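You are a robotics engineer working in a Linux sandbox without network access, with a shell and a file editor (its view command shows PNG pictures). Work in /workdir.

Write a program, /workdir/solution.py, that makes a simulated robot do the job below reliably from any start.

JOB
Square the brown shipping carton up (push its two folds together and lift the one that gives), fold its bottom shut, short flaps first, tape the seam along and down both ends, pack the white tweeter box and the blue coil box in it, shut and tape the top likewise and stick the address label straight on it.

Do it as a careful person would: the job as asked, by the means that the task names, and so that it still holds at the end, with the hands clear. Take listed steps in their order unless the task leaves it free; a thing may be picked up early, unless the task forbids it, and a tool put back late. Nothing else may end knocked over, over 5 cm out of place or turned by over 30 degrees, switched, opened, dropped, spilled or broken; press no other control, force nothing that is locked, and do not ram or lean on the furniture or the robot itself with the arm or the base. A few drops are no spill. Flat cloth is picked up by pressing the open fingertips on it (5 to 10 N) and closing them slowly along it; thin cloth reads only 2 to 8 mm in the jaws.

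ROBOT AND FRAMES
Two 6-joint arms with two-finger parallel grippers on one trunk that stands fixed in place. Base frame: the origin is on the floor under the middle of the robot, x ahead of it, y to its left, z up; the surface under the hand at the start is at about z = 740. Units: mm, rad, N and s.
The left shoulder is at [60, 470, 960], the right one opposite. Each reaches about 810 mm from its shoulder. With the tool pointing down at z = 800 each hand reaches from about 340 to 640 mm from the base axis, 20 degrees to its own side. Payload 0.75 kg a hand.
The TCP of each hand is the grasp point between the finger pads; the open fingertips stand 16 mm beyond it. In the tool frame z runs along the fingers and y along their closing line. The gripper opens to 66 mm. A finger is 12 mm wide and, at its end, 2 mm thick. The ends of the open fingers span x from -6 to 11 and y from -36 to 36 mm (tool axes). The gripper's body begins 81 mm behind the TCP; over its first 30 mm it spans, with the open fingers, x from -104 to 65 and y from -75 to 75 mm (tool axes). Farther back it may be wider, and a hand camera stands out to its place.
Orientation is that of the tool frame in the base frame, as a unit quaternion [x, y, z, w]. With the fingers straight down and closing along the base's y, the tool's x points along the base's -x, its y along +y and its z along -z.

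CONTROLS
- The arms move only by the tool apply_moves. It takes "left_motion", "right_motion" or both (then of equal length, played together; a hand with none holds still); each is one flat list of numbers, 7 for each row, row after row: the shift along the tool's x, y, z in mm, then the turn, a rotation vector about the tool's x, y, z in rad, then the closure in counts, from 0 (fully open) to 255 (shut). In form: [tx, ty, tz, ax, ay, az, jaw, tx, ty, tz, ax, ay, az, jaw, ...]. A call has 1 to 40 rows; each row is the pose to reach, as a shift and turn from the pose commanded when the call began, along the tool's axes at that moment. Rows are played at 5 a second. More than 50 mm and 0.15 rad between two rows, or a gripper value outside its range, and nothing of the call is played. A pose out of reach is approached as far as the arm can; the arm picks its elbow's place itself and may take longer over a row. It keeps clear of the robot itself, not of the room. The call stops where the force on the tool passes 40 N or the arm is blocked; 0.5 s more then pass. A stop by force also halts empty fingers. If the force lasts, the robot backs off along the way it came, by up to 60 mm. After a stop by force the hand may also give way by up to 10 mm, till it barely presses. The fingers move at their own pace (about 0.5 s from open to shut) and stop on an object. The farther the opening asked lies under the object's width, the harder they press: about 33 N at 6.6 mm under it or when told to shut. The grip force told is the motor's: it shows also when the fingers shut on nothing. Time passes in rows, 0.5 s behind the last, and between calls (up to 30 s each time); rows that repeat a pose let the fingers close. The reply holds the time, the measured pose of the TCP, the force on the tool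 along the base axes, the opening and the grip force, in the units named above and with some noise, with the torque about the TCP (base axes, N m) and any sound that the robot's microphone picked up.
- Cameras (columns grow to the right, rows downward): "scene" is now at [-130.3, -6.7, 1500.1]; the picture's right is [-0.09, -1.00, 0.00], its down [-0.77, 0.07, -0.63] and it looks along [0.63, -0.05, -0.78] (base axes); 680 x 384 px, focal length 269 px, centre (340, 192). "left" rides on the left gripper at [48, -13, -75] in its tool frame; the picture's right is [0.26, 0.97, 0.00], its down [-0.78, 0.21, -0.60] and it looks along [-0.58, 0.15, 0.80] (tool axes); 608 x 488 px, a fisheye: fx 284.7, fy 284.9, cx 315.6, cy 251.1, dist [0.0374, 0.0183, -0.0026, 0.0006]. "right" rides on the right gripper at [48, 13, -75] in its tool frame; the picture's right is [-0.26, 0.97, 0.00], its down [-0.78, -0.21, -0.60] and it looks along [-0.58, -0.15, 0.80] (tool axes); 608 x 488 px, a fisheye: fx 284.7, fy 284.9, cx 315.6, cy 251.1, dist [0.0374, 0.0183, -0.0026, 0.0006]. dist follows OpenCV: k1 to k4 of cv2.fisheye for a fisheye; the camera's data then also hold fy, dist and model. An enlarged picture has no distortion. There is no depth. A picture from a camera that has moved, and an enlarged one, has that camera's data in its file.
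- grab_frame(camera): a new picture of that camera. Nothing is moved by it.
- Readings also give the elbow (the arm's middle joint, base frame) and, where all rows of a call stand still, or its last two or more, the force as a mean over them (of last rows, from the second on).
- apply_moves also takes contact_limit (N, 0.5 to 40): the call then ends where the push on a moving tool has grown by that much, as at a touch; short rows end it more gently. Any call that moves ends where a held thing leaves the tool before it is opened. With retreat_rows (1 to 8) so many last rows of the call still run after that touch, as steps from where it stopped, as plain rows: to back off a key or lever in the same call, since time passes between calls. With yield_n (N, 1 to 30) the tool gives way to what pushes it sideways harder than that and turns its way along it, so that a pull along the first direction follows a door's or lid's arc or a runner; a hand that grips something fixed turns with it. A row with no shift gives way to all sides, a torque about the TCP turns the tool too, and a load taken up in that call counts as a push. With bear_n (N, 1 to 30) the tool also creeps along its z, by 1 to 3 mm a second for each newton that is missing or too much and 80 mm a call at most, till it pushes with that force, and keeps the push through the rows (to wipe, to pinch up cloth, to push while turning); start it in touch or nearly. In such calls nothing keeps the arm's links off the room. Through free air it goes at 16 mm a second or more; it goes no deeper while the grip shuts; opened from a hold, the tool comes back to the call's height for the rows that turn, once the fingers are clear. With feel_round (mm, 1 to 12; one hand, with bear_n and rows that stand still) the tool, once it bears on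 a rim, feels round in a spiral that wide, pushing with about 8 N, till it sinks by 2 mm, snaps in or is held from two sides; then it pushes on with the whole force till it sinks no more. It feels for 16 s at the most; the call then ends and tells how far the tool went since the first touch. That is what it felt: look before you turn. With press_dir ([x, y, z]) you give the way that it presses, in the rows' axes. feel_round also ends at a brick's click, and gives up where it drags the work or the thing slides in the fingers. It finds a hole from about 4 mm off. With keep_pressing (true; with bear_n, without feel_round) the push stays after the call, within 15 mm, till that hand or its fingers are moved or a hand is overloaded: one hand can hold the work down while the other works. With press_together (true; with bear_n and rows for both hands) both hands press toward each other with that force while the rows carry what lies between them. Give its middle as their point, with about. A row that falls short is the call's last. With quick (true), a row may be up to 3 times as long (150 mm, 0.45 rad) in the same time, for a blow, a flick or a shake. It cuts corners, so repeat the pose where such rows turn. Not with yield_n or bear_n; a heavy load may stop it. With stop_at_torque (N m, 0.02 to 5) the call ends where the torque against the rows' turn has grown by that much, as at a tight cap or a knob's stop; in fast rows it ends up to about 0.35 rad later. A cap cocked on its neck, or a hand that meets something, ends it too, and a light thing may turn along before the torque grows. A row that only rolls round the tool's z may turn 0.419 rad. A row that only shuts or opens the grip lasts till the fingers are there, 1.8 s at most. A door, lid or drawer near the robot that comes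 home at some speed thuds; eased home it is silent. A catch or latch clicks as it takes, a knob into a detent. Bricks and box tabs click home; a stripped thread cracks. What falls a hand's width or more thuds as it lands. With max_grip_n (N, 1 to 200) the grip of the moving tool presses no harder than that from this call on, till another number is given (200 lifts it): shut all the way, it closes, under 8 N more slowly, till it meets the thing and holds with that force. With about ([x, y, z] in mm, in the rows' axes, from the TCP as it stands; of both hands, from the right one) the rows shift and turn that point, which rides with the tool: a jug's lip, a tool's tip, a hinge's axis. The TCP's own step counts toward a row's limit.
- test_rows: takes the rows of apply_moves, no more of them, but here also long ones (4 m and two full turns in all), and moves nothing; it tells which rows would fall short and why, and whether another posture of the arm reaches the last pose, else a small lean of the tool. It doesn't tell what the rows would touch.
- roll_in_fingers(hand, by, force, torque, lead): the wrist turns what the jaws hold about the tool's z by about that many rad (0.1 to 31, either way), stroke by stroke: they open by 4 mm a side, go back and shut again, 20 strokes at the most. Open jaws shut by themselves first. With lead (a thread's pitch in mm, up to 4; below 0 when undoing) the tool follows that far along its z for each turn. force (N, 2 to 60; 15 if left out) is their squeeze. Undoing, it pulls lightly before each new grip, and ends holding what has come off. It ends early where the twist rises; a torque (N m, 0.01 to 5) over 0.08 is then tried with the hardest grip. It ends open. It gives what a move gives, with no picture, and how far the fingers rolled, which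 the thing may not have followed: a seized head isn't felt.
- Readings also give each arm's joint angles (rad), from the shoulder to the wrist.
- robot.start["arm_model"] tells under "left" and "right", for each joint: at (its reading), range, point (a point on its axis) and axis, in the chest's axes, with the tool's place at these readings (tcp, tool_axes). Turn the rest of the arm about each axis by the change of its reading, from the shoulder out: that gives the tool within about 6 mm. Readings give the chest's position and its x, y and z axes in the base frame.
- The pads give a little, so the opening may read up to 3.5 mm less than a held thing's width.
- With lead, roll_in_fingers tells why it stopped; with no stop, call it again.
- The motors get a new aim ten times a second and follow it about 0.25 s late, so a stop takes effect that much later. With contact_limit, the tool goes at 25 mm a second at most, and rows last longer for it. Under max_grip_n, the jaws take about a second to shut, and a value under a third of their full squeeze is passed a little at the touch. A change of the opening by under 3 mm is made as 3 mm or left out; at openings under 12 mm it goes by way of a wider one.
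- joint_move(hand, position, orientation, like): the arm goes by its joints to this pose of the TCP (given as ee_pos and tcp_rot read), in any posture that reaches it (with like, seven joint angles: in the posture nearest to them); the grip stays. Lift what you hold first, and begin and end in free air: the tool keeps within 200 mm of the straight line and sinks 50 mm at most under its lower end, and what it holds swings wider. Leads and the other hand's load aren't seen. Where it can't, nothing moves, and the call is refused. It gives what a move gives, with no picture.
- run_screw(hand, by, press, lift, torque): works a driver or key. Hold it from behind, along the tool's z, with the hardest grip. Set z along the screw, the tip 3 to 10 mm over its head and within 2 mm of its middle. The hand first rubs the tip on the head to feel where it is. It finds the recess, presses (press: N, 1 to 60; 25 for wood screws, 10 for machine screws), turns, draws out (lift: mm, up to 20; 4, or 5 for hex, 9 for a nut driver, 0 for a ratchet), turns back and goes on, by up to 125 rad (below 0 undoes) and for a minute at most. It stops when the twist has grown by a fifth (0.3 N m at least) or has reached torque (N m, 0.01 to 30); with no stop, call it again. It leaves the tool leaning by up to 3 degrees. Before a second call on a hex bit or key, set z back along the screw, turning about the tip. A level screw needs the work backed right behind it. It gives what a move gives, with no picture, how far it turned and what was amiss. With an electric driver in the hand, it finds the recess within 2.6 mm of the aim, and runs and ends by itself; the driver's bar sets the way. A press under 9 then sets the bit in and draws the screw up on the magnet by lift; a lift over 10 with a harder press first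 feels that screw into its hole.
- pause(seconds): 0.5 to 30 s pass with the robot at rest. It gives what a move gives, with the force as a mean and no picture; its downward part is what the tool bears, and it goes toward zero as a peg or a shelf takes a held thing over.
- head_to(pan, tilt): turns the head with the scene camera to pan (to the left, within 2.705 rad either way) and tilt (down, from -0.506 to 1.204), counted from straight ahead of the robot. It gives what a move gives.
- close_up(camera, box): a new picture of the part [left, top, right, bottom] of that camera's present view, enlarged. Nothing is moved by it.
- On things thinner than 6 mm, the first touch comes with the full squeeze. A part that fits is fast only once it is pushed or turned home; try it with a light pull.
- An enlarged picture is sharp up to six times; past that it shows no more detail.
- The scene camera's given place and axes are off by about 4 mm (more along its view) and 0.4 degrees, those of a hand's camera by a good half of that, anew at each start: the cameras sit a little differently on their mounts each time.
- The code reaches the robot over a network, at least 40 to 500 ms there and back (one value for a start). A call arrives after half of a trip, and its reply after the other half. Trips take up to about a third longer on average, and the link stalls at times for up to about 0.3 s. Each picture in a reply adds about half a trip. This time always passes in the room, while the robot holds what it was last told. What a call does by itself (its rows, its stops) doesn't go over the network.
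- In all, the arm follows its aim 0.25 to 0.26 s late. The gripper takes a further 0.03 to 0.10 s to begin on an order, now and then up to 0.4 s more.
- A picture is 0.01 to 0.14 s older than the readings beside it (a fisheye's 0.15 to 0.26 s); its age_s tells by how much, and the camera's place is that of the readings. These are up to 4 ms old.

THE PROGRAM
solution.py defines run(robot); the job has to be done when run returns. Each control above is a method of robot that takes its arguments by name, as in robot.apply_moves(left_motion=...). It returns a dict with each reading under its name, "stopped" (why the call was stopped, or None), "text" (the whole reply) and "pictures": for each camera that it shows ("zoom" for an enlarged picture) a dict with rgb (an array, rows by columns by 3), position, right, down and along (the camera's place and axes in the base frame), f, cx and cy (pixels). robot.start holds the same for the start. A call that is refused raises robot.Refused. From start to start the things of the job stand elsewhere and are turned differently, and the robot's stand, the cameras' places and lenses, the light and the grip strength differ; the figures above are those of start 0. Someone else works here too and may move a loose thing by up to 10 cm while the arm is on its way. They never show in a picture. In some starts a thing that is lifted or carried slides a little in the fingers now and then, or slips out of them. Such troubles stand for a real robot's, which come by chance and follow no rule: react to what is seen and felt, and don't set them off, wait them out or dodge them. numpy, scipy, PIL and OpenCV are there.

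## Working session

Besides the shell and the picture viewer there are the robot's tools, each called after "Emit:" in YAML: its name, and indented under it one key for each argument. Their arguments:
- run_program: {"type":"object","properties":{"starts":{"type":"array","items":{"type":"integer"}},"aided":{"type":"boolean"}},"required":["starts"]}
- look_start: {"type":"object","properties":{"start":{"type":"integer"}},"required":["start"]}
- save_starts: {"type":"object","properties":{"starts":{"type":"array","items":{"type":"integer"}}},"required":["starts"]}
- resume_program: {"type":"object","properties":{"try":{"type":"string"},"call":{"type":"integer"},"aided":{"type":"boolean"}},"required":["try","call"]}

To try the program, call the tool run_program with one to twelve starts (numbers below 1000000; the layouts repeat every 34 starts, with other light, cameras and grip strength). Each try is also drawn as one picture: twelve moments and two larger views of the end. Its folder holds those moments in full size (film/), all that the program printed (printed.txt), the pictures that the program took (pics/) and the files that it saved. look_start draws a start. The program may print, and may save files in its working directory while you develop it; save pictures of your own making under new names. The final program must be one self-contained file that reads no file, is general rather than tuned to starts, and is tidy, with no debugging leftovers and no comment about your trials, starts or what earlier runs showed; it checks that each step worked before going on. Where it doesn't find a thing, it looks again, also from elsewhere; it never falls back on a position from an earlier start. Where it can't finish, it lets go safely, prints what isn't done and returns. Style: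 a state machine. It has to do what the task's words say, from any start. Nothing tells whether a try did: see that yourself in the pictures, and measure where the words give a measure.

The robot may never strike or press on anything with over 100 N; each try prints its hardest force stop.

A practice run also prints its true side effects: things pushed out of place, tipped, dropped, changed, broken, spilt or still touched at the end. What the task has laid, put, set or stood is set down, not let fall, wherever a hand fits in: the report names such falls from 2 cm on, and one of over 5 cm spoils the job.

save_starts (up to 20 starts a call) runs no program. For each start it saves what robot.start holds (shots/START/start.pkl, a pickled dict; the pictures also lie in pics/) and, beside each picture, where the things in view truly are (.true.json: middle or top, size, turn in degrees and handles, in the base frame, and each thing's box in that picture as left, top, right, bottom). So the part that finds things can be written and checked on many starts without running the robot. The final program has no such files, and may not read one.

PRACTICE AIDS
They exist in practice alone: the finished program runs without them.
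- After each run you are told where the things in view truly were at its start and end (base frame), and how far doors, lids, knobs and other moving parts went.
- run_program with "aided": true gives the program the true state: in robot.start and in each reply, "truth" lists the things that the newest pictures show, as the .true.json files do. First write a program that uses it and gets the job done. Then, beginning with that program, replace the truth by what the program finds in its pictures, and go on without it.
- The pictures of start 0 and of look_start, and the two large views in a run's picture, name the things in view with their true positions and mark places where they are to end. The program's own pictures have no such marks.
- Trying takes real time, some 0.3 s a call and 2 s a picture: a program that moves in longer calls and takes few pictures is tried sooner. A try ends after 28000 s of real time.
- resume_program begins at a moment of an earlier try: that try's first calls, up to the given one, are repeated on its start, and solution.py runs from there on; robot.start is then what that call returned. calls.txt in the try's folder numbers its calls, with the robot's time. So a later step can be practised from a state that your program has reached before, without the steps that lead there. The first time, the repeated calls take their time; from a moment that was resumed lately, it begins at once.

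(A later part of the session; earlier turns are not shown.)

```bash
cd /workdir; cat src/g_planner.py; cat src/z_dev.py
```

```text
# ---------------------------------------------------------------- choosing spots and postures

IN_LINE = Pose(vec(4, -37, 242), np.stack([Z, Y, -X], 1))     # the roller and the gun's axes, in the tool's axes
ROLLER_WAY = [(80, 60, 35), (-20, 45, 25), (-20, 30, 22), (-20, -3, 22), (124, -3, 22), (132, 25, 45), (145, 0, 80),
              (138, -13, 80), (105, -13, 80), (105, -32, 80), (105, 25, 80), (150, 35, 70), (235, 10, 35)]


def grid(*ranges):
    return [vec(*values) for values in itertools.product(*ranges)]


def nearest(spots, values):
    return sorted(spots, key=lambda spot: apart(spot, values))


FLAP_PINCHES = [(0, 50), (12, 50), (24, 50), (33, 45)]
PRESS_POINTS = grid((-155, -80, 0, 80, 155), (-95, 0, 95))
FLAT_SPOTS = grid(range(350, 480, 20), range(-400, -230, 30), [0])
WORK_SPOTS = nearest(grid(range(312, 400, 12), range(-220, -130, 10), (-85, -92, -99)), vec(345, -185, -92))
LABEL_SPOTS = nearest(grid(range(330, 380, 15), (-160, -180, -200), (-100, -90, -80, -70)), WORK_SPOTS[0])
TURNING_SPOTS = grid((335, 360, 385), (-190, -220, -250), [0])


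def body(carton):
    """The standing carton as one solid."""
    return placed(carton, TABLE, [((0, 0, 90), block(LENGTH + 2 * CARD, WIDTH + 2 * CARD, 180), None)])


class Planner:
    """Chooses where the work is done and how the hands are held. Ratings count degrees, or steps of 2 mm."""

    def __init__(self, scene):
        self.scene = scene

    def spare(self, plan, *but):
        """The least room along a plan: for the joints, and between the hands and all but the named things."""
        points = np.vstack([hull(pose) for poses in plan.values() for pose in filled(poses)])
        return min(ease(plan), clearance(points, self.scene.obstacles(*but)) / 2)

    def free(self, solids, *but):
        """The room between these solids and the robot, or all but the named things."""
        others, points = self.scene.obstacles(*but), skeleton(solids)
        return min(clearance(points, [*others, ROBOT_BODY]), clearance(skeleton(others), solids)) / 2

    def suit(self, planner, options, *but):
        """The plan in which each hand has the option that suits it; with its rating."""
        plans = [planner(*option) for option in options]
        rated = {hand: best((plan[hand] for plan in plans), lambda poses: self.spare({hand: poses}, *but)) for hand in plans[0]}
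        return min(rating for rating, _ in rated.values()), {hand: poses for hand, (_, poses) in rated.items()}

    def sliding(self, start, goal):
        options = itertools.product((15, 22), (90, -90))
        return self.suit(functools.partial(rim_plan, start, goal), options, PARTS_TRAY, *BOXES)

    def dragging(self, start, goal):
        """The right hand slides the flat carton; to turn it, both hands press on it as far apart as they can."""
        def pressing(hand, points):
            options = itertools.product(points, (-60, -85) if hand == LEFT else (80,), (35, 43), (90, -90))
            plans = (drag_plan(hand, start, goal, *option) for option in options)
            return best(plans, lambda plan: self.spare(plan, CARTON), 5)

        if abs(goal[2] - start[2]) < 5:
            return pressing(RIGHT, [vec(0, 0)])
        frames = [Frame(start + (goal - start) * share) for share in (0, 0.33, 0.66, 1)]
        points = [point for point in PRESS_POINTS if min(frame(*point)[0] for frame in frames) > max(self.scene.front + 15, 255)]
        near = min(points, key=lambda point: max(norm(frame(*point) - SHOULDER[LEFT]) for frame in frames), default=vec(0, 0))
        left = pressing(LEFT, [near])
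        if left[0] < 0:
            return left
        right = pressing(RIGHT, sorted((point for point in points if 170 < norm(point - near) < 320), key=lambda point: -norm(point - near)))
        return min(left[0], right[0]), {**left[1], **(right[1] or {})}

    def squaring(self, lying):
        return self.suit(functools.partial(square_plan, lying), itertools.product((0, 20, 35), (41, 35)), CARTON)

    def raising(self, lying, goal, on_flaps):
        return self.suit(functools.partial(raise_plan, lying, goal, on_flaps), FLAP_PINCHES, CARTON)

    def short_flaps(self, carton, on_flaps):
        return self.suit(functools.partial(short_flap_plan, carton, on_flaps), [(28,), (35,)], CARTON)

    def long_flaps(self, carton, on_flaps):
        return self.suit(functools.partial(long_flap_plan, carton, on_flaps), [()], CARTON)

    def carrying(self, start, goal, on_flaps):
        options = itertools.product((33, 44), (0, 30), (0, 180))
        return self.suit(functools.partial(carry_plan, start, goal, 120 if on_flaps else 85), options, CARTON)

    def tipping(self, carton, lying):
        options = itertools.product((33, 38), (45, 30, 15, 5), (90, -90))
        return self.suit(functools.partial(tip_plan, carton, lying), options, CARTON)

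    def arming(self, values):
        return self.suit(functools.partial(gun_plan, values), [()], TAPE_GUN)

    def packing(self, name, values, carton, floor):
        options = itertools.product((20, 15), (90, -90))
        return self.suit(functools.partial(pack_plan, name, values, carton, floor), options, CARTON, PARTS_TRAY, *BOXES)

    def peeling(self, values, swing, roll):
        return self.suit(functools.partial(peel_plan, values, swing, roll), [(55,), (47,), (40,)], FEEDER)

    def stands(self, carton):
        """The room for the standing carton; it may overhang the table a little."""
        return min(self.free(body(carton), CARTON), (carton[0] - self.scene.front - 35) / 2)

    def tray_room(self, start, goal):
        def ratings():
            extent = skeleton(tray(goal))
            yield min(self.scene.left + 45 - extent[:, 1].max(), extent[:, 0].min() - self.scene.front + 45) / 2
            for share in (1, 0.66, 0.33):
                yield self.free(tray(start + (goal - start) * share), PARTS_TRAY, *BOXES) * 2
            yield self.sliding(start, goal)[0]

        return least(ratings())

    def tray_away(self, start):
        """The spot farthest to the left that the tray can be slid to."""
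        far = 15 - skeleton(tray(start))[:, 1].min()
        spots = [start + vec(x, y, 0) for y in np.arange(far, 20, -12) for x in (0, -20)]
        rating, spot = best(spots, lambda goal: self.tray_room(start, goal), 6)
        return spot if rating > 0 else start

    def pinch_room(self, lying):
        return best(FLAP_PINCHES, lambda pinch: ease(part(raise_plan(lying, lying, True, *pinch), 0, 4)))[0]

    def flat_room(self, flat):
        """The room to square the flat carton at this spot, and to take it up from there. The left arm is a firm stop
        only along its reach."""
        def ratings():
            yield 31 - abs(flat[2] - azimuth(Frame(flat)(-FLAT_LENGTH / 2) - SHOULDER[LEFT]))
            yield (flat[0] - self.scene.front - 70) / 2
            yield self.free(flat_carton(flat), CARTON)
            yield self.free(lying_carton(opened(flat, 134)), CARTON)
            yield self.pinch_room(opened(flat, 90))
            yield self.squaring(opened(flat, 0))[0]

        return least(ratings())

    def flat_spot(self, flat):
        spots = grid(range(330, 480, 20), range(-420, -260, 20), (-88, -80, -72, -64, flat[2]))
        return choose(nearest(spots, flat), self.flat_room, 'square the carton')

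    def work_room(self, carton, on_flaps):
        """The room to fold and tape the carton at this spot."""
        def ratings():
            yield 30 - abs(carton[2] + 90)
            yield self.stands(carton)
            yield self.long_flaps(carton, on_flaps)[0]
            yield self.short_flaps(carton, on_flaps)[0]
            for pivot in (turn(Y, -2), turn(Y, 13)):
                yield ease(roller_plan(carton, on_flaps, Pose(pivot @ IN_LINE.place, pivot @ IN_LINE.axes), ROLLER_WAY))

        return least(ratings())

    def standing_spot(self, lying, on_flaps):
        """Where the lying carton is stood: at the next work's spot, or as near to that as the hand carries it."""
        wanted = vec(max(345, self.scene.front + 60), -290, -90)
        if on_flaps:
            wanted = choose(WORK_SPOTS, lambda spot: self.work_room(spot, True), 'fold and tape the carton')
        spots = [wanted] + nearest(grid(range(325, 400, 20), range(-290, -170, 20), [-90]), wanted)
        return choose(spots, lambda spot: least((self.stands(spot), self.raising(lying, spot, on_flaps)[0])), 'stand the carton up', 3)

    def stroke(self, start, goal, spots, model, planner):
        """Where the carton's next move ends: at the goal, else turned as far as can be, at a spot to go on from."""
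        def ratings(begin, end):
            yield (end[0] - self.scene.front - 35) / 2
            for share in (1, 0.75, 0.5, 0.25):
                yield self.free(model(begin + (end - begin) * share), CARTON) * 2 + leeway
            yield planner(begin, end)[0]

        def rating(end):
            rated = least(ratings(start, end))
            if rated < 0 or end is goal:
                return rated + 2 * (rated > 0)
            onward = goal if abs(goal[2] - end[2]) < 1 else end + Z * np.clip(goal[2] - end[2], -30, 30)
            return min(rated, max(least(ratings(end - Z * way * 3, onward)), 0.1))

        turning, leeway = abs(goal[2] - start[2]), max(0, 6 - self.free(model(start), CARTON) * 2)
        way = np.sign(goal[2] - start[2])
        ends = [at(spot, start[2] + way * angle) for angle in (*np.arange(min(turning, 100), 0, -10), 0) for spot in nearest(spots, goal)]
        return choose([goal] * int(turning < 95) + [end for end in ends if apart(end, start) > 20], rating, 'move the carton', 3)

    def lying_spot(self, carton):
        """Where the carton is laid over, to be taken up by its other end; with that spot's rating."""
        def ratings(lying):
            yield (lying[0] - self.scene.front - 105) / 2
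            yield self.free(lying_carton(lying, True), CARTON)
            yield self.pinch_room(lying)
            yield self.tipping(carton, lying)[0]

        spots = nearest(grid(range(340, 460, 20), range(-240, -150, 20), (-90, -100)), carton + X * 60)
        return best((np.r_[spot, 90] for spot in spots[:25]), lambda spot: least(ratings(spot)), 4)

    def laying(self, spot, held, roll):
        return best((lay_plan(spot, held, roll, tilt) for tilt in (49, 54, 43)), ease, 2)

    def labelling(self, carton, pinches):
        """The pinch with room to lay the label on the carton, even if it turns in the fingers; with its rating."""
        def ratings(swing, roll):
            for slip in (-4, 4, -13, 13):
                rating = self.laying(label_spot(carton), pinched(swing + slip, roll), roll)[0] + 3
                yield rating if abs(slip) < 5 else max(rating, 0.5)

        return best(pinches, lambda pinch: least(ratings(*pinch)), 4)

    def pinches(self, feeder):
        """The straightest ways, as swing and roll, to take the label."""
        pinches = itertools.product((0, -10, 10, -20, -30), (90, -90))
        return list(itertools.islice((pinch for pinch in pinches if self.peeling(feeder, *pinch)[0] > 3), 4))

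    def tray_near(self, start, carton):
        """The nearest spot for the tray at which the right hand can take the boxes that are left."""
        def ratings(goal):
            for name in set(BOXES) & set(self.scene.things):
                rating, plan = self.packing(name, self.scene.things[name].values + goal - start, carton, TABLE)
                yield min(rating, clearance(np.vstack([hull(pose) for pose in filled(plan[RIGHT][:4])]), body(carton)) / 2)
            if goal is not start:
                yield self.tray_room(start, goal)

        spots = nearest([start + vec(x, y, 0) for y in range(-240, 100, 15) for x in (0, -20, -40)], start)
        return choose([start, *spots], lambda goal: least(ratings(goal)) + 3 * (goal is start), 'take the boxes', 5)


# ---------------------------------------------------------------- development layer
import pickle, time, io, types, os
np.set_printoptions(precision=0, suppress=True, linewidth=200)
TRUTH = {}
DEV = dict(resume=None, stop=None, verbose=(), tries=1, state=None, patch=None)
G = globals()
def slim(p): return {**p, 'maps': {}}
def F(v): return ','.join('%.0f' % x for x in np.ravel(v))
LOG = []
def log(*a):
    line = ' '.join(str(x) for x in a); LOG.append(line)
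    open('log.txt', 'a').write(line + '\n')
_call = Rig.call
def _counted(self, control, **kw):
    r = _call(self, control, **kw)
    self.calls = getattr(self, 'calls', 0) + 1
    self.last = {k: v for k, v in r.items() if k.endswith('force') or k == 'clock'}
    if r.get('truth'):
        for t in r['truth']: TRUTH[t['name'].replace('brown shipping carton', 'C').strip()] = t
    return r
Rig.call = _counted
class _P(pickle.Pickler):
    def persistent_id(s, o):
        if o is s.robot: return 'ROBOT'
        if isinstance(o, (type, types.FunctionType)) and G.get(getattr(o, '__name__', '')) is o: return o.__name__
class _U(pickle.Unpickler):
    def persistent_load(s, k): return s.robot if k == 'ROBOT' else G[k]
def save(job, name):
    if job.rig.view: job.rig.view = slim(job.rig.view)
    with open(name, 'wb') as f: p = _P(f); p.robot = job.rig.robot; p.dump(job)
def load(robot, name):
    with open(name, 'rb') as f: u = _U(f); u.robot = robot; return u.load()
def truth_line():
    T = TRUTH; s = ' '.join('%s%s=%.0f' % (k.split()[1][0], k.split()[2][0], t['now']) for k, t in sorted(T.items()) if 'now' in t and k[0] == 'C' and abs(t['now']) > 1.5)
    if 'C' in T: s += ' C %s y%.0f t%.0f' % (F(T['C']['centre']), T['C']['yaw'], T['C']['tilt'])
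    if 'C inside' in T: s += ' I %s' % F(T['C inside']['top'])
    return s
_move = Rig.move
def peek(rig):
    TRUTH.clear(); c = JOB[0].things[CARTON]; rig.look(SCENE, c.corners + Z * 20); log('     T', rig.calls, truth_line())
JOB = []
def _logged_move(self, plan, *a, **k):
    n = len(next(iter(plan.values())))
    if JOB[0].entering in DEV.get('trace', ()) and n > 1 and not a and type(self.robot).__name__ != 'Mock':
        for i in range(n): _logged_move(self, part(plan, i, i + 1), **k); peek(self)
        return
    try: _move(self, plan, *a, **k)
    except Trouble as e: log('  !', self.calls, str(e)[:110]); raise
    finally:
        if not getattr(self, 'quiet', 0):
            log('  m', self.calls, *['%s %s lag %s g%.0f F%s' % (h[0], F(self.arms[h].pose.place + self.arms[h].pose.axes @ TIP), F(self.arms[h].lag), self.arms[h].gap, F(self.last.get(h + '_ft_force', 0))) for h in plan])
Rig.move = _logged_move
_advance = Rig.advance
def _logged_advance(self, hand, *a, **k):
    self.quiet = 1
    try: r = _advance(self, hand, *a, **k)
    finally: self.quiet = 0
    log('  adv', self.calls, r, *['%s %s lag %s F%s' % (h[0], F(self.arms[h].pose.place + self.arms[h].pose.axes @ TIP), F(self.arms[h].lag), F(self.last.get(h + '_ft_force', 0))) for h in (hand, k.get('against')) if h])
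    return r
Rig.advance = _logged_advance
_match = Scene.match
def _logged_match(self, thing, pictures, *a):
    f = _match(self, thing, pictures, *a); name = [k for k, t in self.things.items() if t is thing]
    log('  see', self.rig.calls, name[0][:6] if name else '', F(f.values), '%.2f/%d' % (f.share, f.count), truth_line() if name == [CARTON] else ''); TRUTH.clear()
    save_fit(self, thing, pictures, f)
    return f
def save_fit(self, thing, pictures, f):
    with open('fit%d.pkl' % self.rig.calls, 'wb') as o:
        p = _P(o); p.robot = self.rig.robot; p.dump((thing, [{**slim(q), 'rgb': cv2.imencode('.png', q['rgb'])[1]} for q in pictures], self.in_front(thing), f))
Scene.match = _logged_match
_measure = Scene.measure
def _logged_measure(self, hand, held, solids_at):
    G['fit'] = (lambda *a, **k: FITS.append((a, _fit(*a, **k))) or FITS[-1][1])
    try: held = _measure(self, hand, held, solids_at); return held
    finally:
        G['fit'] = _fit; aim, h = self.rig.arms[hand].aim, held; A = aim.axes @ h.axes; r = aim.place + aim.axes @ h.place; (a, f) = FITS.pop()
        s = '  %s %d %.2f/%d in %s at %s lean %.0f side %.0f' % (solids_at.__name__, self.rig.calls, f.share, f.count, F(h.place), F(r), np.degrees(np.arccos(-A[2, 0])), np.degrees(np.arcsin(A[2, 2 if hand == RIGHT else 1])))
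        g = TRUTH.get('red tape gun') if hand == RIGHT else None
        if g: s += ' err %s' % F(r + A @ vec(-141.5, 50.5, 0) - g['centre'])
        if hand == LEFT: g = TRUTH.get('address label', {}); s += ' az %.1f T %s %s %s' % (wrap(azimuth(A[:, 1]), 180), g.get('centre'), g.get('yaw'), g.get('tilt'))
        log(s); solids, pics = a[0](f.values)
        with open('held%d.pkl' % self.rig.calls, 'wb') as o:
            p = _P(o); p.robot = self.rig.robot; p.dump((solids, [{**slim(q), 'rgb': cv2.imencode('.png', q['rgb'])[1]} for q in pics], a[3], f))
_fit, FITS = fit, []
Scene.measure = _logged_measure
class Halt(BaseException): pass
def _wrap(name):
    f = getattr(Job, name)
    @functools.wraps(f)
    def state(self):
        self.entered = getattr(self, 'entered', 0) + 1
        key = '%s%s' % (name, '' if self.on_flaps else '2'); n = self.rig.calls = getattr(self.rig, 'calls', 0)
        self.entering = name; save(self, 'm%d.pkl' % n)
        log('STATE', key, n, 't=%.0f' % getattr(self.rig, 'last', {}).get('clock', 0)); print(key, n, end=' | ')
        if DEV['stop'] and key in DEV['stop'] and self.entered > self.first: raise Halt
        return f(self)
    setattr(Job, name, state)
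def states():
    import re
    return [k for k in 'survey make_room lay_out push_open take_fold raise_fold find_carton overbend stand_up fold_short fold_long hold_flaps take_gun tape check_tape lay_over pack take_label lay_label press_label tidy_up'.split() + DEV.get('more', []) if hasattr(Job, k)]
def mock_up(robot):
    V, edges = pickle.load(open('/workdir/scratch/layouts.pkl', 'rb'))[robot.number]
    M = {CARTON: flat_carton, PARTS_TRAY: tray, 'white': functools.partial(box, 'white'), 'blue': functools.partial(box, 'blue'), TAPE_GUN: lying_gun, FEEDER: feeder}
    def survey(self): self.things.update({k: Thing(m, V[k]) for k, m in M.items()}); self.front, self.left, self.back = edges
    def soft(ok, what):
        if not ok and any(w in what for w in ('no room', 'reach', 'cannot follow', 'free way', 'come to its')): raise Trouble(what)
    Scene.survey = survey; Scene.calibrate = lambda s: None; Scene.glance = lambda s, *a, **k: True; G['check'] = soft
    def adv(self, hand, way, distance, *a, **k):
        d = 22 if k.get('against') else min(14, distance) if distance < 60 else 40
        self.shift(hand, way * d); return d
    Rig.advance = adv; Scene.measure = lambda s, hand, held, m: held; G['save'] = lambda *a: None
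    for k, v in DEV.get('mock', {}).items(): setattr(Job, k, v)
_wrapped = []
def run(robot):
    G['TRIES'] = DEV['tries']
    open('log.txt', 'w')
    if not _wrapped: _wrapped.extend(_wrap(k) for k in states())
    if (type(robot).__name__ == 'Mock'): mock_up(robot)
    if DEV['resume'] and not (type(robot).__name__ == 'Mock'):
        job = load(robot, '/workdir/runs/' + DEV['resume'] + '.pkl'); job.entered -= 1
        for arm in job.arms.values():
            arm.read(robot.start)
            if not hasattr(arm, 'play'): arm.play, arm.trim = vec((0.12, 1.1, 0.38, 0.1, 0.2, 0.18), (0, -0.5, -0.1, 0, -0.1, 0)), np.zeros((2, 6))
        if not hasattr(job, 'done'): job.done = set()
        state = getattr(job, DEV['state'] or job.entering)
    else: job = Job(robot); state = job.survey
    JOB[:] = [job]
    job.first = getattr(job, 'entered', 0) + 1
    if DEV['patch']: DEV['patch'](job)
    try: job.run(state)
    except Halt: pass
    print('calls', job.rig.calls)
```

```bash
cd /workdir; cat src/a_geometry.py | sed -n 1,245p
```

```text
"""Square, fold, tape, pack, shut and label a shipping carton with two arms.

The job is a state machine (class Job, at the end of the file). Things are found by fitting simple solid
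models to the pictures; the same fit calibrates the arms and the cameras. Lengths are in mm, and angles
are in degrees except for joint angles and rotation vectors.
"""
import collections
import contextlib
import functools
import itertools
from collections import namedtuple

import cv2
import numpy as np
from scipy.ndimage import map_coordinates
from scipy.spatial.transform import Rotation

# ---------------------------------------------------------------- geometry

X, Y, Z = np.eye(3)
LEFT, RIGHT = HANDS = 'left', 'right'
TABLE = 740.0


class Trouble(Exception):
    """A step did not go as planned."""


def check(condition, complaint):
    if not condition:
        raise Trouble(complaint)


def vec(*values):
    return np.array(values, float)


def norm(v):
    return float(np.linalg.norm(v))


def unit(v):
    return np.asarray(v, float) / norm(v)


def at(point, z):
    """The point's place on the table, at height z."""
    return vec(point[0], point[1], z)


def matrix(rotvec):
    return cv2.Rodrigues(np.asarray(rotvec, float))[0]


def rotvec(rotation):
    return Rotation.from_matrix(rotation).as_rotvec()


def turn(axis, angle):
    return matrix(unit(axis) * np.radians(angle))


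def sin(angle):
    return np.sin(np.radians(angle))


def cos(angle):
    return np.cos(np.radians(angle))


def heading(angle):
    return vec(cos(angle), sin(angle), 0)


def azimuth(v):
    return float(np.degrees(np.arctan2(v[1], v[0])))


def wrap(angle, period=360):
    return (angle + period / 2) % period - period / 2


def ramp(x, low, high):
    return np.clip((x - low) / (high - low), 0, 1)


def tool(toward, tilt=0.0, roll=0.0):
    """Fingers that lean from straight down toward an azimuth; at roll 0 they close across the lean."""
    return turn(Z, toward) @ turn(Y, -tilt) @ np.diag([-1.0, 1, -1]) @ turn(Z, roll)


def flush(toward, tilt, wall):
    """A leaning tool, rolled so that the edges of its fingertips lie along the wall with the normal `wall`."""
    axes = tool(toward, tilt)
    edge = unit(np.cross(axes[:, 2], wall))
    return np.stack([edge, np.cross(axes[:, 2], edge), axes[:, 2]], 1)


Pose = namedtuple('Pose', 'place axes gap', defaults=[None])
OPEN = 66.0
TIP = vec(0, 0, 16)


def put(point, axes, gap=None, on=TIP):
    """The pose that brings the tool's point `on` to `point`."""
    return Pose(point - axes @ on, axes, gap)


def shifted(pose, by, gap=None):
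    return Pose(pose.place + by, pose.axes, pose.gap if gap is None else gap)


def between(a, b, share):
    return Pose(a.place + (b.place - a.place) * share, a.axes @ matrix(rotvec(a.axes.T @ b.axes) * share), b.gap)


class Frame:
    """A thing's axes on the table, from [x, y, yaw, ...]: u along it, v across it."""

    def __init__(self, values):
        self.middle, self.yaw = at(values, TABLE), values[2]
        self.u, self.v = heading(self.yaw), heading(self.yaw + 90)

    def __call__(self, along, across=0.0, up=0.0):
        return self.middle + self.u * along + self.v * across + Z * up


def apart(a, b):
    """How far two [x, y, yaw, ...] differ; a degree counts as 3 mm."""
    return norm((a[:3] - b[:3]) * vec(1, 1, 3))


def steps(a, b, length, angle):
    """How many steps of at most this length and angle (rad) lead from pose a to pose b."""
    return int(np.ceil(max(norm(b.place - a.place) / length, norm(rotvec(a.axes.T @ b.axes)) / angle, 1e-6)))


# ---------------------------------------------------------------- arm kinematics

SHOULDER = {LEFT: vec(60, 470, 960), RIGHT: vec(60, -470, 960)}
MIRROR = {LEFT: -1, RIGHT: 1}
UPPER_ARM, FOREARM, HAND = vec(59.55, 0, 300), 300.0, 199.7
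# The joint ranges, narrowed to keep off the stretched elbow and the straight wrist.
LOWEST = np.radians([-170, -100, 35, -173, 9, -173])
HIGHEST = np.radians([170, 69, 172, 173, 124, 173])
PLATFORM = vec(180, 0, 833)
# Points on the gripper, in tool axes: a finger from its pad outward, the rail, the cameras and the wrist.
FINGER = vec((2, 2, 16), (-14, 13, -10), (11, 13, -10), (-29, 23, -40), (24, 23, -40))
BODY = vec(*itertools.product((-40, 27), (-76, -38, 0, 38, 76), (-72, -102)),
           *itertools.product((-115, -78), (-22, 22), (-90, -135)), (62, -15, -70), (62, 15, -70),
           *itertools.product((-30, 30), (-30, 30), (-150, -200)))


def about_z(a):
    c, s = np.cos(a), np.sin(a)
    return np.array([[c, -s, 0], [s, c, 0], [0, 0, 1]])


def about_y(a):
    c, s = np.cos(a), np.sin(a)
    return np.array([[c, 0, s], [0, 1, 0], [-s, 0, c]])


def forward(hand, q):
    s = MIRROR[hand]
    upper = about_z(s * q[0]) @ about_y(q[1])
    fore = upper @ about_y(q[2])
    axes = fore @ about_z(s * q[3]) @ about_y(q[4]) @ about_z(s * q[5])
    return Pose(SHOULDER[hand] + upper @ UPPER_ARM + fore[:, 2] * FOREARM + axes[:, 2] * HAND, axes)


def wrist(hand, pose):
    return pose.place - pose.axes[:, 2] * HAND - SHOULDER[hand]


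def inverse(hand, pose):
    """Joint angles for the pose; out of reach, the elbow's angle comes out beyond its range."""
    s, w = MIRROR[hand], wrist(hand, pose)
    upper, bend = norm(UPPER_ARM), np.arctan2(UPPER_ARM[0], UPPER_ARM[2])
    c = (w @ w - upper ** 2 - FOREARM ** 2) / (2 * upper * FOREARM)
    elbow = np.arccos(np.clip(c, -1, 1)) - max(c - 1, 0) * 5
    swing = np.arctan2(w[1], w[0])
    lift = np.arctan2(np.hypot(w[0], w[1]), w[2]) - np.arctan2(FOREARM * np.sin(elbow), upper + FOREARM * np.cos(elbow))
    m = (about_z(swing) @ about_y(lift + elbow)).T @ pose.axes
    return vec(s * swing, lift - bend, elbow + bend, s * np.arctan2(m[1, 2], m[0, 2]),
               np.arccos(np.clip(m[2, 2], -1, 1)), s * np.arctan2(m[2, 1], -m[2, 0]))


def hull(pose):
    """The gripper's outermost points."""
    finger = FINGER + Y * (OPEN if pose.gap is None else pose.gap) / 2
    return pose.place + np.vstack([finger, finger * vec(1, -1, 1), BODY]) @ pose.axes.T


def room(hand, pose):
    """The room, in degrees or steps of 3 mm, that is left to the joints' ends and to the robot's own body."""
    q, w, points = inverse(hand, pose), wrist(hand, pose), hull(pose)
    joints = np.degrees(min((q - LOWEST).min(), (HIGHEST - q).min()))
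    platform = np.maximum(points[:, 0] - PLATFORM[0], points[:, 2] - PLATFORM[2]).min() - 5
    return min(joints, (np.hypot(w[0], w[1]) - 175) / 3, platform / 3)


def filled(poses):
    """The poses, with more of them between."""
    path = poses[:1]
    for a, b in zip(poses, poses[1:]):
        n = steps(a, b, 40, 0.2)
        path += [between(a, b, k / n) for k in range(1, n + 1)]
    return path


def ease(plan):
    """The least room along a plan, which gives each hand a list of poses; below 0 it can't be played."""
    least = np.inf
    for hand, poses in plan.items():
        path = filled(poses)
        jump = np.abs(np.diff([inverse(hand, p) for p in path + path[-1:]], axis=0)).max()
        least = min(least, min(room(hand, p) for p in path), 100 * (1.2 - jump))
    return least


def best(options, rating, enough=8.0):
    """The first option that is rated well enough, else the best one; with its rating."""
    found = (-np.inf, None)
    for option in options:
        found = max(found, (rating(option), option), key=lambda rated: rated[0])
        if found[0] >= enough:
            break
    return found


def choose(options, rating, what, enough=8.0):
    rated, option = best(options, rating, enough)
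    check(rated > 0, f'there is no room to {what}')
    return option


def least(ratings):
    """The lowest of the ratings; those after a bad one are not worked out."""
    lowest = np.inf
    for rating in ratings:
        lowest = min(lowest, rating)
        if lowest < 0:
            break
    return lowest
```

```bash
cd /workdir; for s in 6 31; do echo "=== $s"; awk '/STATE fold_short2/{p=1} p' runs/108_start$s/log.txt | cut -c1-190 | head -60; done
```

```text
=== 6
STATE fold_short2 536 t=1191
  see 537 carton 333,-290,-87,89,-0,-1,-1,-16 0.83/159 bb=90 bt=-12 bw=90 fb=90 lb=90 lw=90 rb=90 rw=90 C 262,-293,792 y93 t90
  see 538 tray 374,6,-274 1.00/76 
  see 539 tray 375,6,-274 1.00/75 
  m 540 l 380,96,831 lag -1,-1,1 g16 F-11,10,3
  see 542 tray 375,6,-274 0.94/120 
  m 543 l 382,95,766 lag 1,-2,1 g16 F2,-1,6
  m 544 l 379,98,764 lag -2,1,-1 g16 F-4,2,4
  m 545 l 381,97,764 lag 0,0,-1 g16 F-1,-0,4
  m 546 l 380,98,752 lag -1,1,-0 g16 F-4,3,5
  adv 552 12 l 381,98,744 lag -0,1,4 F-7,6,11
  m 553 l 381,97,744 lag 0,1,-2 g16 F5,-4,-2
  m 554 l 380,97,746 lag -1,-0,-0 g6 F2,-3,0
  m 555 l 382,96,745 lag 1,-1,4 g6 F0,1,13
  m 556 l 381,199,743 lag 0,-5,2 g4 F12,-8,-1
  m 557 l 381,200,743 lag 1,-4,2 g17 F7,-4,-2
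  m 558 l 379,204,826 lag -1,-0,-4 g17 F-2,1,-10
  m 559 l 239,230,1022 lag -1,0,-2 g17 F2,1,-10
  see 560 tray 374,108,-274 0.95/59 
  see 561 carton 334,-291,-88,90,-0,-1,-1,-15 0.81/154 bb=90 bt=-12 bw=90 fb=90 lb=90 lw=90 rb=90 rw=90 C 262,-293,792 y93 t90
  m 562 l 330,-153,936 lag 2,0,1 g0 F-11,19,-0
  m 563 r 341,-426,937 lag 1,2,2 g0 F0,1,6
  see 566 carton 334,-291,-88,90,-3,-1,-1,-14 0.85/288 bb=90 bt=-12 bw=90 fb=90 lb=90 lw=90 rb=90 rw=90 C 262,-293,792 y93 t90 I 339,-289,748
  m 567 l 331,-163,824 lag 2,0,-1 g0 F-11,19,5 r 341,-418,826 lag 1,-0,1 g0 F2,-2,6
  m 568 l 330,-165,826 lag 1,-1,1 g0 F8,-12,-4 r 339,-417,825 lag -0,1,-0 g0 F-11,2,3
  m 569 l 328,-164,823 lag -1,-1,-2 g0 F14,-22,-7
  m 570 l 328,-164,825 lag -1,-1,-0 g0 F-4,3,-7
  m 571 l 331,-177,829 lag 2,0,4 g0 F-14,25,4
  adv 578 21.0 r 342,-405,826 lag 3,-8,2 F12,-14,-0 l 333,-177,827 lag 3,1,3 F-8,18,4
  m 579 l 351,-61,823 lag -1,-1,-2 g0 F13,-16,-6 r 344,-310,826 lag 0,3,1 g0 F12,4,-8
  m 580 l 351,-54,934 lag -2,-1,-1 g0 F-2,0,-10 r 341,-319,936 lag -3,1,1 g0 F0,0,-10
  see 581 carton 346,-187,-92,90,0,-0,-3,-14 0.91/166 bb=90 bt=-12 bw=90 fb=90 lb=90 lw=90 rb=90 rw=90 C 273,-183,792 y89 t90 I 350,-185,748
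  see 582 carton 346,-187,-92,90,0,-0,-3,-14 0.89/161 bt=-12 bw=90 fb=90 lb=90 lw=90 rb=90 rw=90 C 273,-183,792 y89 t90 I 350,-185,748
  m 583 l 371,-23,944 lag -0,0,-1 g66 F4,-4,-7
  m 584 r 358,-356,955 lag 1,-1,2 g66 F3,-0,-5
  see 587 carton 346,-187,-92,90,1,-0,-3,-15 0.90/298 bb=90 bt=-12 bw=90 fb=90 lb=90 lw=90 rb=90 rw=90 C 273,-183,792 y89 t90 I 350,-185,748
  m 588 l 372,-32,883 lag 2,0,2 g66 F3,-3,6 r 358,-346,892 lag 1,0,2 g66 F1,-1,6
  m 589 l 370,-33,882 lag 0,-1,0 g66 F4,-3,6 r 353,-345,887 lag -3,0,-2 g66 F-7,-2,1
  m 590 r 356,-346,890 lag -1,-0,1 g66 F2,1,-7
  m 591 l 369,-96,800 lag 1,-5,7 g66 F8,-14,4 r 361,-282,805 lag 2,5,4 g66 F3,3,10
  ! 592 stopped in row 4 (left hand): the held thing left the tool; the commanded pose is now the measured one
  m 592 l 371,-88,795 lag 0,0,0 g29 F2,-3,-0 r 361,-287,804 lag 0,0,0 g32 F2,2,2
  ! 593 stopped in row 3 (right hand): the held thing left the tool; the commanded pose is now the measured one
  m 593 l 372,-81,793 lag 0,0,0 g22 F2,-4,0 r 355,-287,803 lag 0,0,0 g20 F-3,-2,0
  m 594 l 371,-90,798 lag 3,0,3 g66 F-12,19,4 r 357,-286,804 lag -2,2,1 g66 F-11,-6,3
  m 595 l 366,-92,933 lag -2,1,-3 g66 F-4,4,-8 r 356,-284,942 lag -3,0,-2 g66 F0,2,-10
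STATE fold_long2 595 t=1294
  see 596 carton 330,-179,-91,85,90,90,1,-23 0.76/114 bb=90 bt=-12 bw=90 fb=90 lb=90 lt=84 lw=90 rb=90 rt=88 rw=90 C 273,-175,792 y86 t90 I 349,-180,748
  m 597 l 226,-130,956 lag 1,-0,-3 g0 F8,-18,-1
  m 598 r 437,-120,958 lag -0,-2,-1 g0 F-9,-6,-0
  see 601 carton 330,-181,-91,84,90,90,6,-31 0.65/156 bb=90 bt=-12 bw=90 fb=90 lb=90 lt=84 lw=90 rb=90 rt=88 rw=90 C 273,-175,792 y86 t90 I 349,-180,748
  m 602 l 225,-132,903 lag 0,-1,1 g0 F2,-6,6 r 438,-119,906 lag 1,1,3 g0 F3,0,8
  m 603 r 435,-120,900 lag -2,0,-2 g0 F-1,-1,5
  m 604 r 436,-119,901 lag -1,1,-1 g0 F-14,-9,-0
  m 605 l 312,-137,862 lag 5,-4,18 g0 F4,-4,15 r 357,-119,850 lag 2,0,5 g0 F2,-3,16
  adv 608 9.0 l 312,-138,862 lag 5,-5,26 F2,-1,19
  m 609 l 305,-141,862 lag -7,-3,1 g11 F-4,2,-6 r 365,-123,851 lag 6,-5,1 g11 F8,-0,-5
  m 610 l 311,-112,909 lag -1,-1,-3 g12 F12,-20,-4 r 354,-138,904 lag -3,1,-0 g12 F-0,2,-9
STATE fold_short2 610 t=1325
  see 611 carton 384,-194,-112,90,90,90,3,-30 0.92/77 bb=90 bt=-16 bw=90 fb=90 lb=90 lt=84 lw=90 rb=90 rt=88 rw=90 C 316,-163,792 y68 t90
=== 31
STATE fold_short2 529 t=1330
  see 530 carton 331,-289,-87,89,0,-0,-1,-13 0.91/158 bb=90 bt=-12 bw=90 fb=90 lb=90 lw=90 rb=90 rw=90 C 255,-293,793 y94 t90 I 331,-288,748
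  see 531 tray 376,6,-276 0.84/63 
  see 532 tray 376,6,-276 0.99/71 
  m 533 l 384,97,830 lag -1,0,0 g17 F-9,8,3
  see 535 tray 376,6,-276 0.96/119 
  m 536 l 385,96,765 lag -1,-1,-0 g17 F3,-2,5
  m 537 l 384,96,752 lag -2,-0,-0 g17 F2,-0,5
  adv 543 12 l 383,95,743 lag -2,-1,3 F-9,9,11
  m 544 l 382,96,743 lag -3,-1,-3 g17 F8,-8,-6
  m 545 l 383,95,745 lag -3,-1,-1 g5 F9,-8,0
  m 546 l 383,96,745 lag -2,-1,4 g5 F-9,10,10
  m 547 l 384,153,742 lag -2,-4,1 g4 F11,-10,-1
  m 548 l 383,155,743 lag -2,-3,1 g17 F-2,2,1
  m 549 l 383,157,830 lag -2,-1,0 g17 F-2,-0,-10
  m 550 l 240,231,1024 lag 0,1,0 g17 F8,-10,2
  see 551 tray 377,62,-276 0.71/49 
  see 552 carton 330,-289,-87,89,0,-0,-1,-13 0.92/167 bb=90 bt=-12 bw=90 fb=90 lb=90 lw=90 rb=90 rw=90 C 255,-293,793 y94 t90 I 331,-288,748
  m 553 l 324,-151,934 lag 2,0,-1 g0 F-11,22,-2
  m 554 r 338,-423,937 lag -1,2,2 g0 F2,-1,7
  see 557 carton 330,-289,-86,89,-3,-0,-1,-13 0.91/286 bb=90 bt=-12 bw=90 fb=90 lb=90 lw=90 rb=90 rw=90 C 255,-293,793 y94 t90 I 331,-288,748
  m 558 l 326,-161,827 lag 3,1,2 g0 F2,-2,4 r 339,-415,826 lag 1,1,1 g0 F2,-1,5
  m 559 l 321,-162,823 lag -2,-1,-2 g0 F-5,10,2 r 338,-415,825 lag 0,1,0 g0 F-1,0,4
  m 560 l 322,-162,823 lag -1,-0,-2 g0 F8,-16,-5
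  m 561 l 323,-162,825 lag 0,0,-0 g0 F10,-20,-5
  m 562 l 325,-175,826 lag 1,1,1 g0 F-12,30,2
  adv 569 21.0 r 338,-403,824 lag 2,-8,-1 F9,-14,0 l 325,-176,826 lag 2,0,1 F-7,18,4
  m 570 l 350,-61,824 lag -2,0,-1 g0 F10,-18,-5 r 343,-309,826 lag -1,4,1 g0 F11,3,-6
  m 571 l 350,-53,935 lag -3,1,-0 g0 F-1,1,-9 r 341,-319,934 lag -2,2,-1 g0 F0,0,-8
  see 572 carton 334,-182,-90,85,1,-1,-1,-30 0.83/140 bb=90 bt=-12 bw=90 fb=90 lb=90 lw=90 rb=90 rw=90 C 271,-183,793 y89 t90 I 348,-185,748
  see 573 carton 334,-182,-90,85,2,-2,-1,-35 0.87/149 bb=90 bt=-12 bw=90 lb=90 lw=90 rb=90 rw=90 C 271,-183,793 y89 t90 I 348,-185,748
  m 574 l 353,-17,943 lag 1,1,-2 g66 F10,-16,-2
  m 575 r 351,-350,955 lag 2,-0,1 g66 F3,1,-5
  see 578 carton 333,-184,-90,84,-1,0,-1,-38 0.59/194 bb=90 bt=-12 bw=90 lb=90 lw=90 rb=90 rw=90 C 271,-183,793 y89 t90 I 348,-185,748
  m 579 l 352,-30,882 lag -0,-0,1 g66 F1,-2,6 r 348,-343,892 lag -1,-1,2 g66 F2,-1,8
  m 580 r 349,-343,889 lag -1,0,-1 g66 F-2,-2,4
  m 581 l 352,-94,804 lag -0,-6,12 g66 F4,-9,6 r 353,-277,805 lag 3,7,4 g66 F6,4,9
  ! 582 stopped in row 3 (right hand): the held thing left the tool; the commanded pose is now the measured one
  m 582 l 354,-86,798 lag 0,0,0 g29 F3,-4,-1 r 352,-287,802 lag 0,0,0 g30 F-3,-0,2
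  ! 583 stopped in row 3 (right hand): the held thing left the tool; the commanded pose is now the measured one
  m 583 l 354,-80,796 lag 0,0,0 g21 F3,-4,1 r 347,-289,801 lag 0,0,0 g21 F-4,-1,-1
  m 584 l 352,-87,797 lag 0,0,2 g66 F-10,17,4 r 348,-287,802 lag -1,-2,-1 g66 F-3,-1,-9
  m 585 l 350,-90,933 lag -2,1,-2 g66 F-1,2,-9 r 347,-280,943 lag -2,2,-0 g66 F-0,1,-10
STATE fold_long2 585 t=1445
  see 586 carton 333,-181,-90,84,90,90,1,-39 0.84/121 bb=90 bt=-12 bw=90 fb=90 lb=90 lt=86 lw=90 rb=90 rt=87 rw=90 C 270,-177,793 y86 t90 I 347,-182,748
  m 587 l 227,-132,957 lag -0,0,-2 g0 F8,-20,-1
  m 588 r 439,-120,961 lag -0,-1,2 g0 F-14,-9,-4
  see 591 carton 333,-182,-90,84,90,90,4,-35 0.73/173 bb=90 bt=-12 bw=90 fb=90 lb=90 lt=86 lw=90 rb=90 rt=87 rw=90 C 270,-177,793 y86 t90 I 347,-182,748
  m 592 l 227,-133,905 lag -1,-0,3 g0 F0,-3,6 r 439,-119,905 lag -1,1,3 g0 F-4,-2,4
  m 593 l 227,-133,903 lag -1,0,0 g0 F2,-3,6 r 438,-119,903 lag -1,1,1 g0 F1,-2,6
  m 594 r 439,-119,901 lag -1,1,-1 g0 F-15,-9,0
  m 595 r 439,-119,905 lag -1,1,2 g0 F8,5,-5
  m 596 l 315,-138,862 lag 5,-4,17 g0 F1,3,16 r 361,-121,849 lag 3,-1,5 g0 F-1,-6,15
  adv 598 6.0 l 315,-139,862 lag 5,-5,23 F5,-6,19
  m 599 l 307,-141,862 lag -8,-3,1 g11 F-6,5,-7 r 368,-124,852 lag 6,-3,2 g11 F13,6,-4
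  m 600 l 314,-111,910 lag -0,1,-1 g12 F8,-13,-5 r 359,-142,903 lag -2,-0,-0 g12 F0,3,-8
STATE fold_short2 600 t=1479
  see 601 carton 392,-198,-106,84,90,90,5,-35 0.63/60 bb=90 bt=-16 bw=90 fb=90 lb=90 lt=85 lw=90 rb=90 rt=87 rw=90 C 317,-165,793 y68 t90 I 388,-193,748
  see 602 carton 386,-194,-108,85,90,90,4,-36 0.70/48 bb=90 bt=-16 bw=90 fb=90 lb=90 lt=85 lw=90 rb=90 rt=87 rw=90 C 317,-165,793 y68 t90 I 388,-193,748
  m 603 l 429,-63,937 lag -0,0,2 g0 F2,-3,5
```

```bash
cd /workdir; cat tools/sf.py; python3 tools/sf.py 108_start6 587 596 601; ls runs/108_start6 | grep -v pkl; ls runs/108_start6/film
```

```text
"""sf.py RUN N[w].. : show saved fits (w = wire frame)"""
from lib import *
ims=[]
for n in sys.argv[2:]:
    thing,pics,others,f=loadfit(sys.argv[1],n.rstrip('w'))
    for p in pics: ims.append(fitin(wire(p,thing.model(f.values)) if n.endswith('w') else hits(p,thing.model(f.values),others),660,420))
mont(ims,2 if len(ims)<5 else 3,1 if len(ims)<5 else 0.75)
calls.txt
film
film.png
log.txt
pics
printed.txt
solution.py
00_0s.png
01_19s.png
02_66s.png
03_127s.png
04_210s.png
05_329s.png
06_565s.png
07_704s.png
08_869s.png
09_1082s.png
10_1339s.png
11_1635s.png
```

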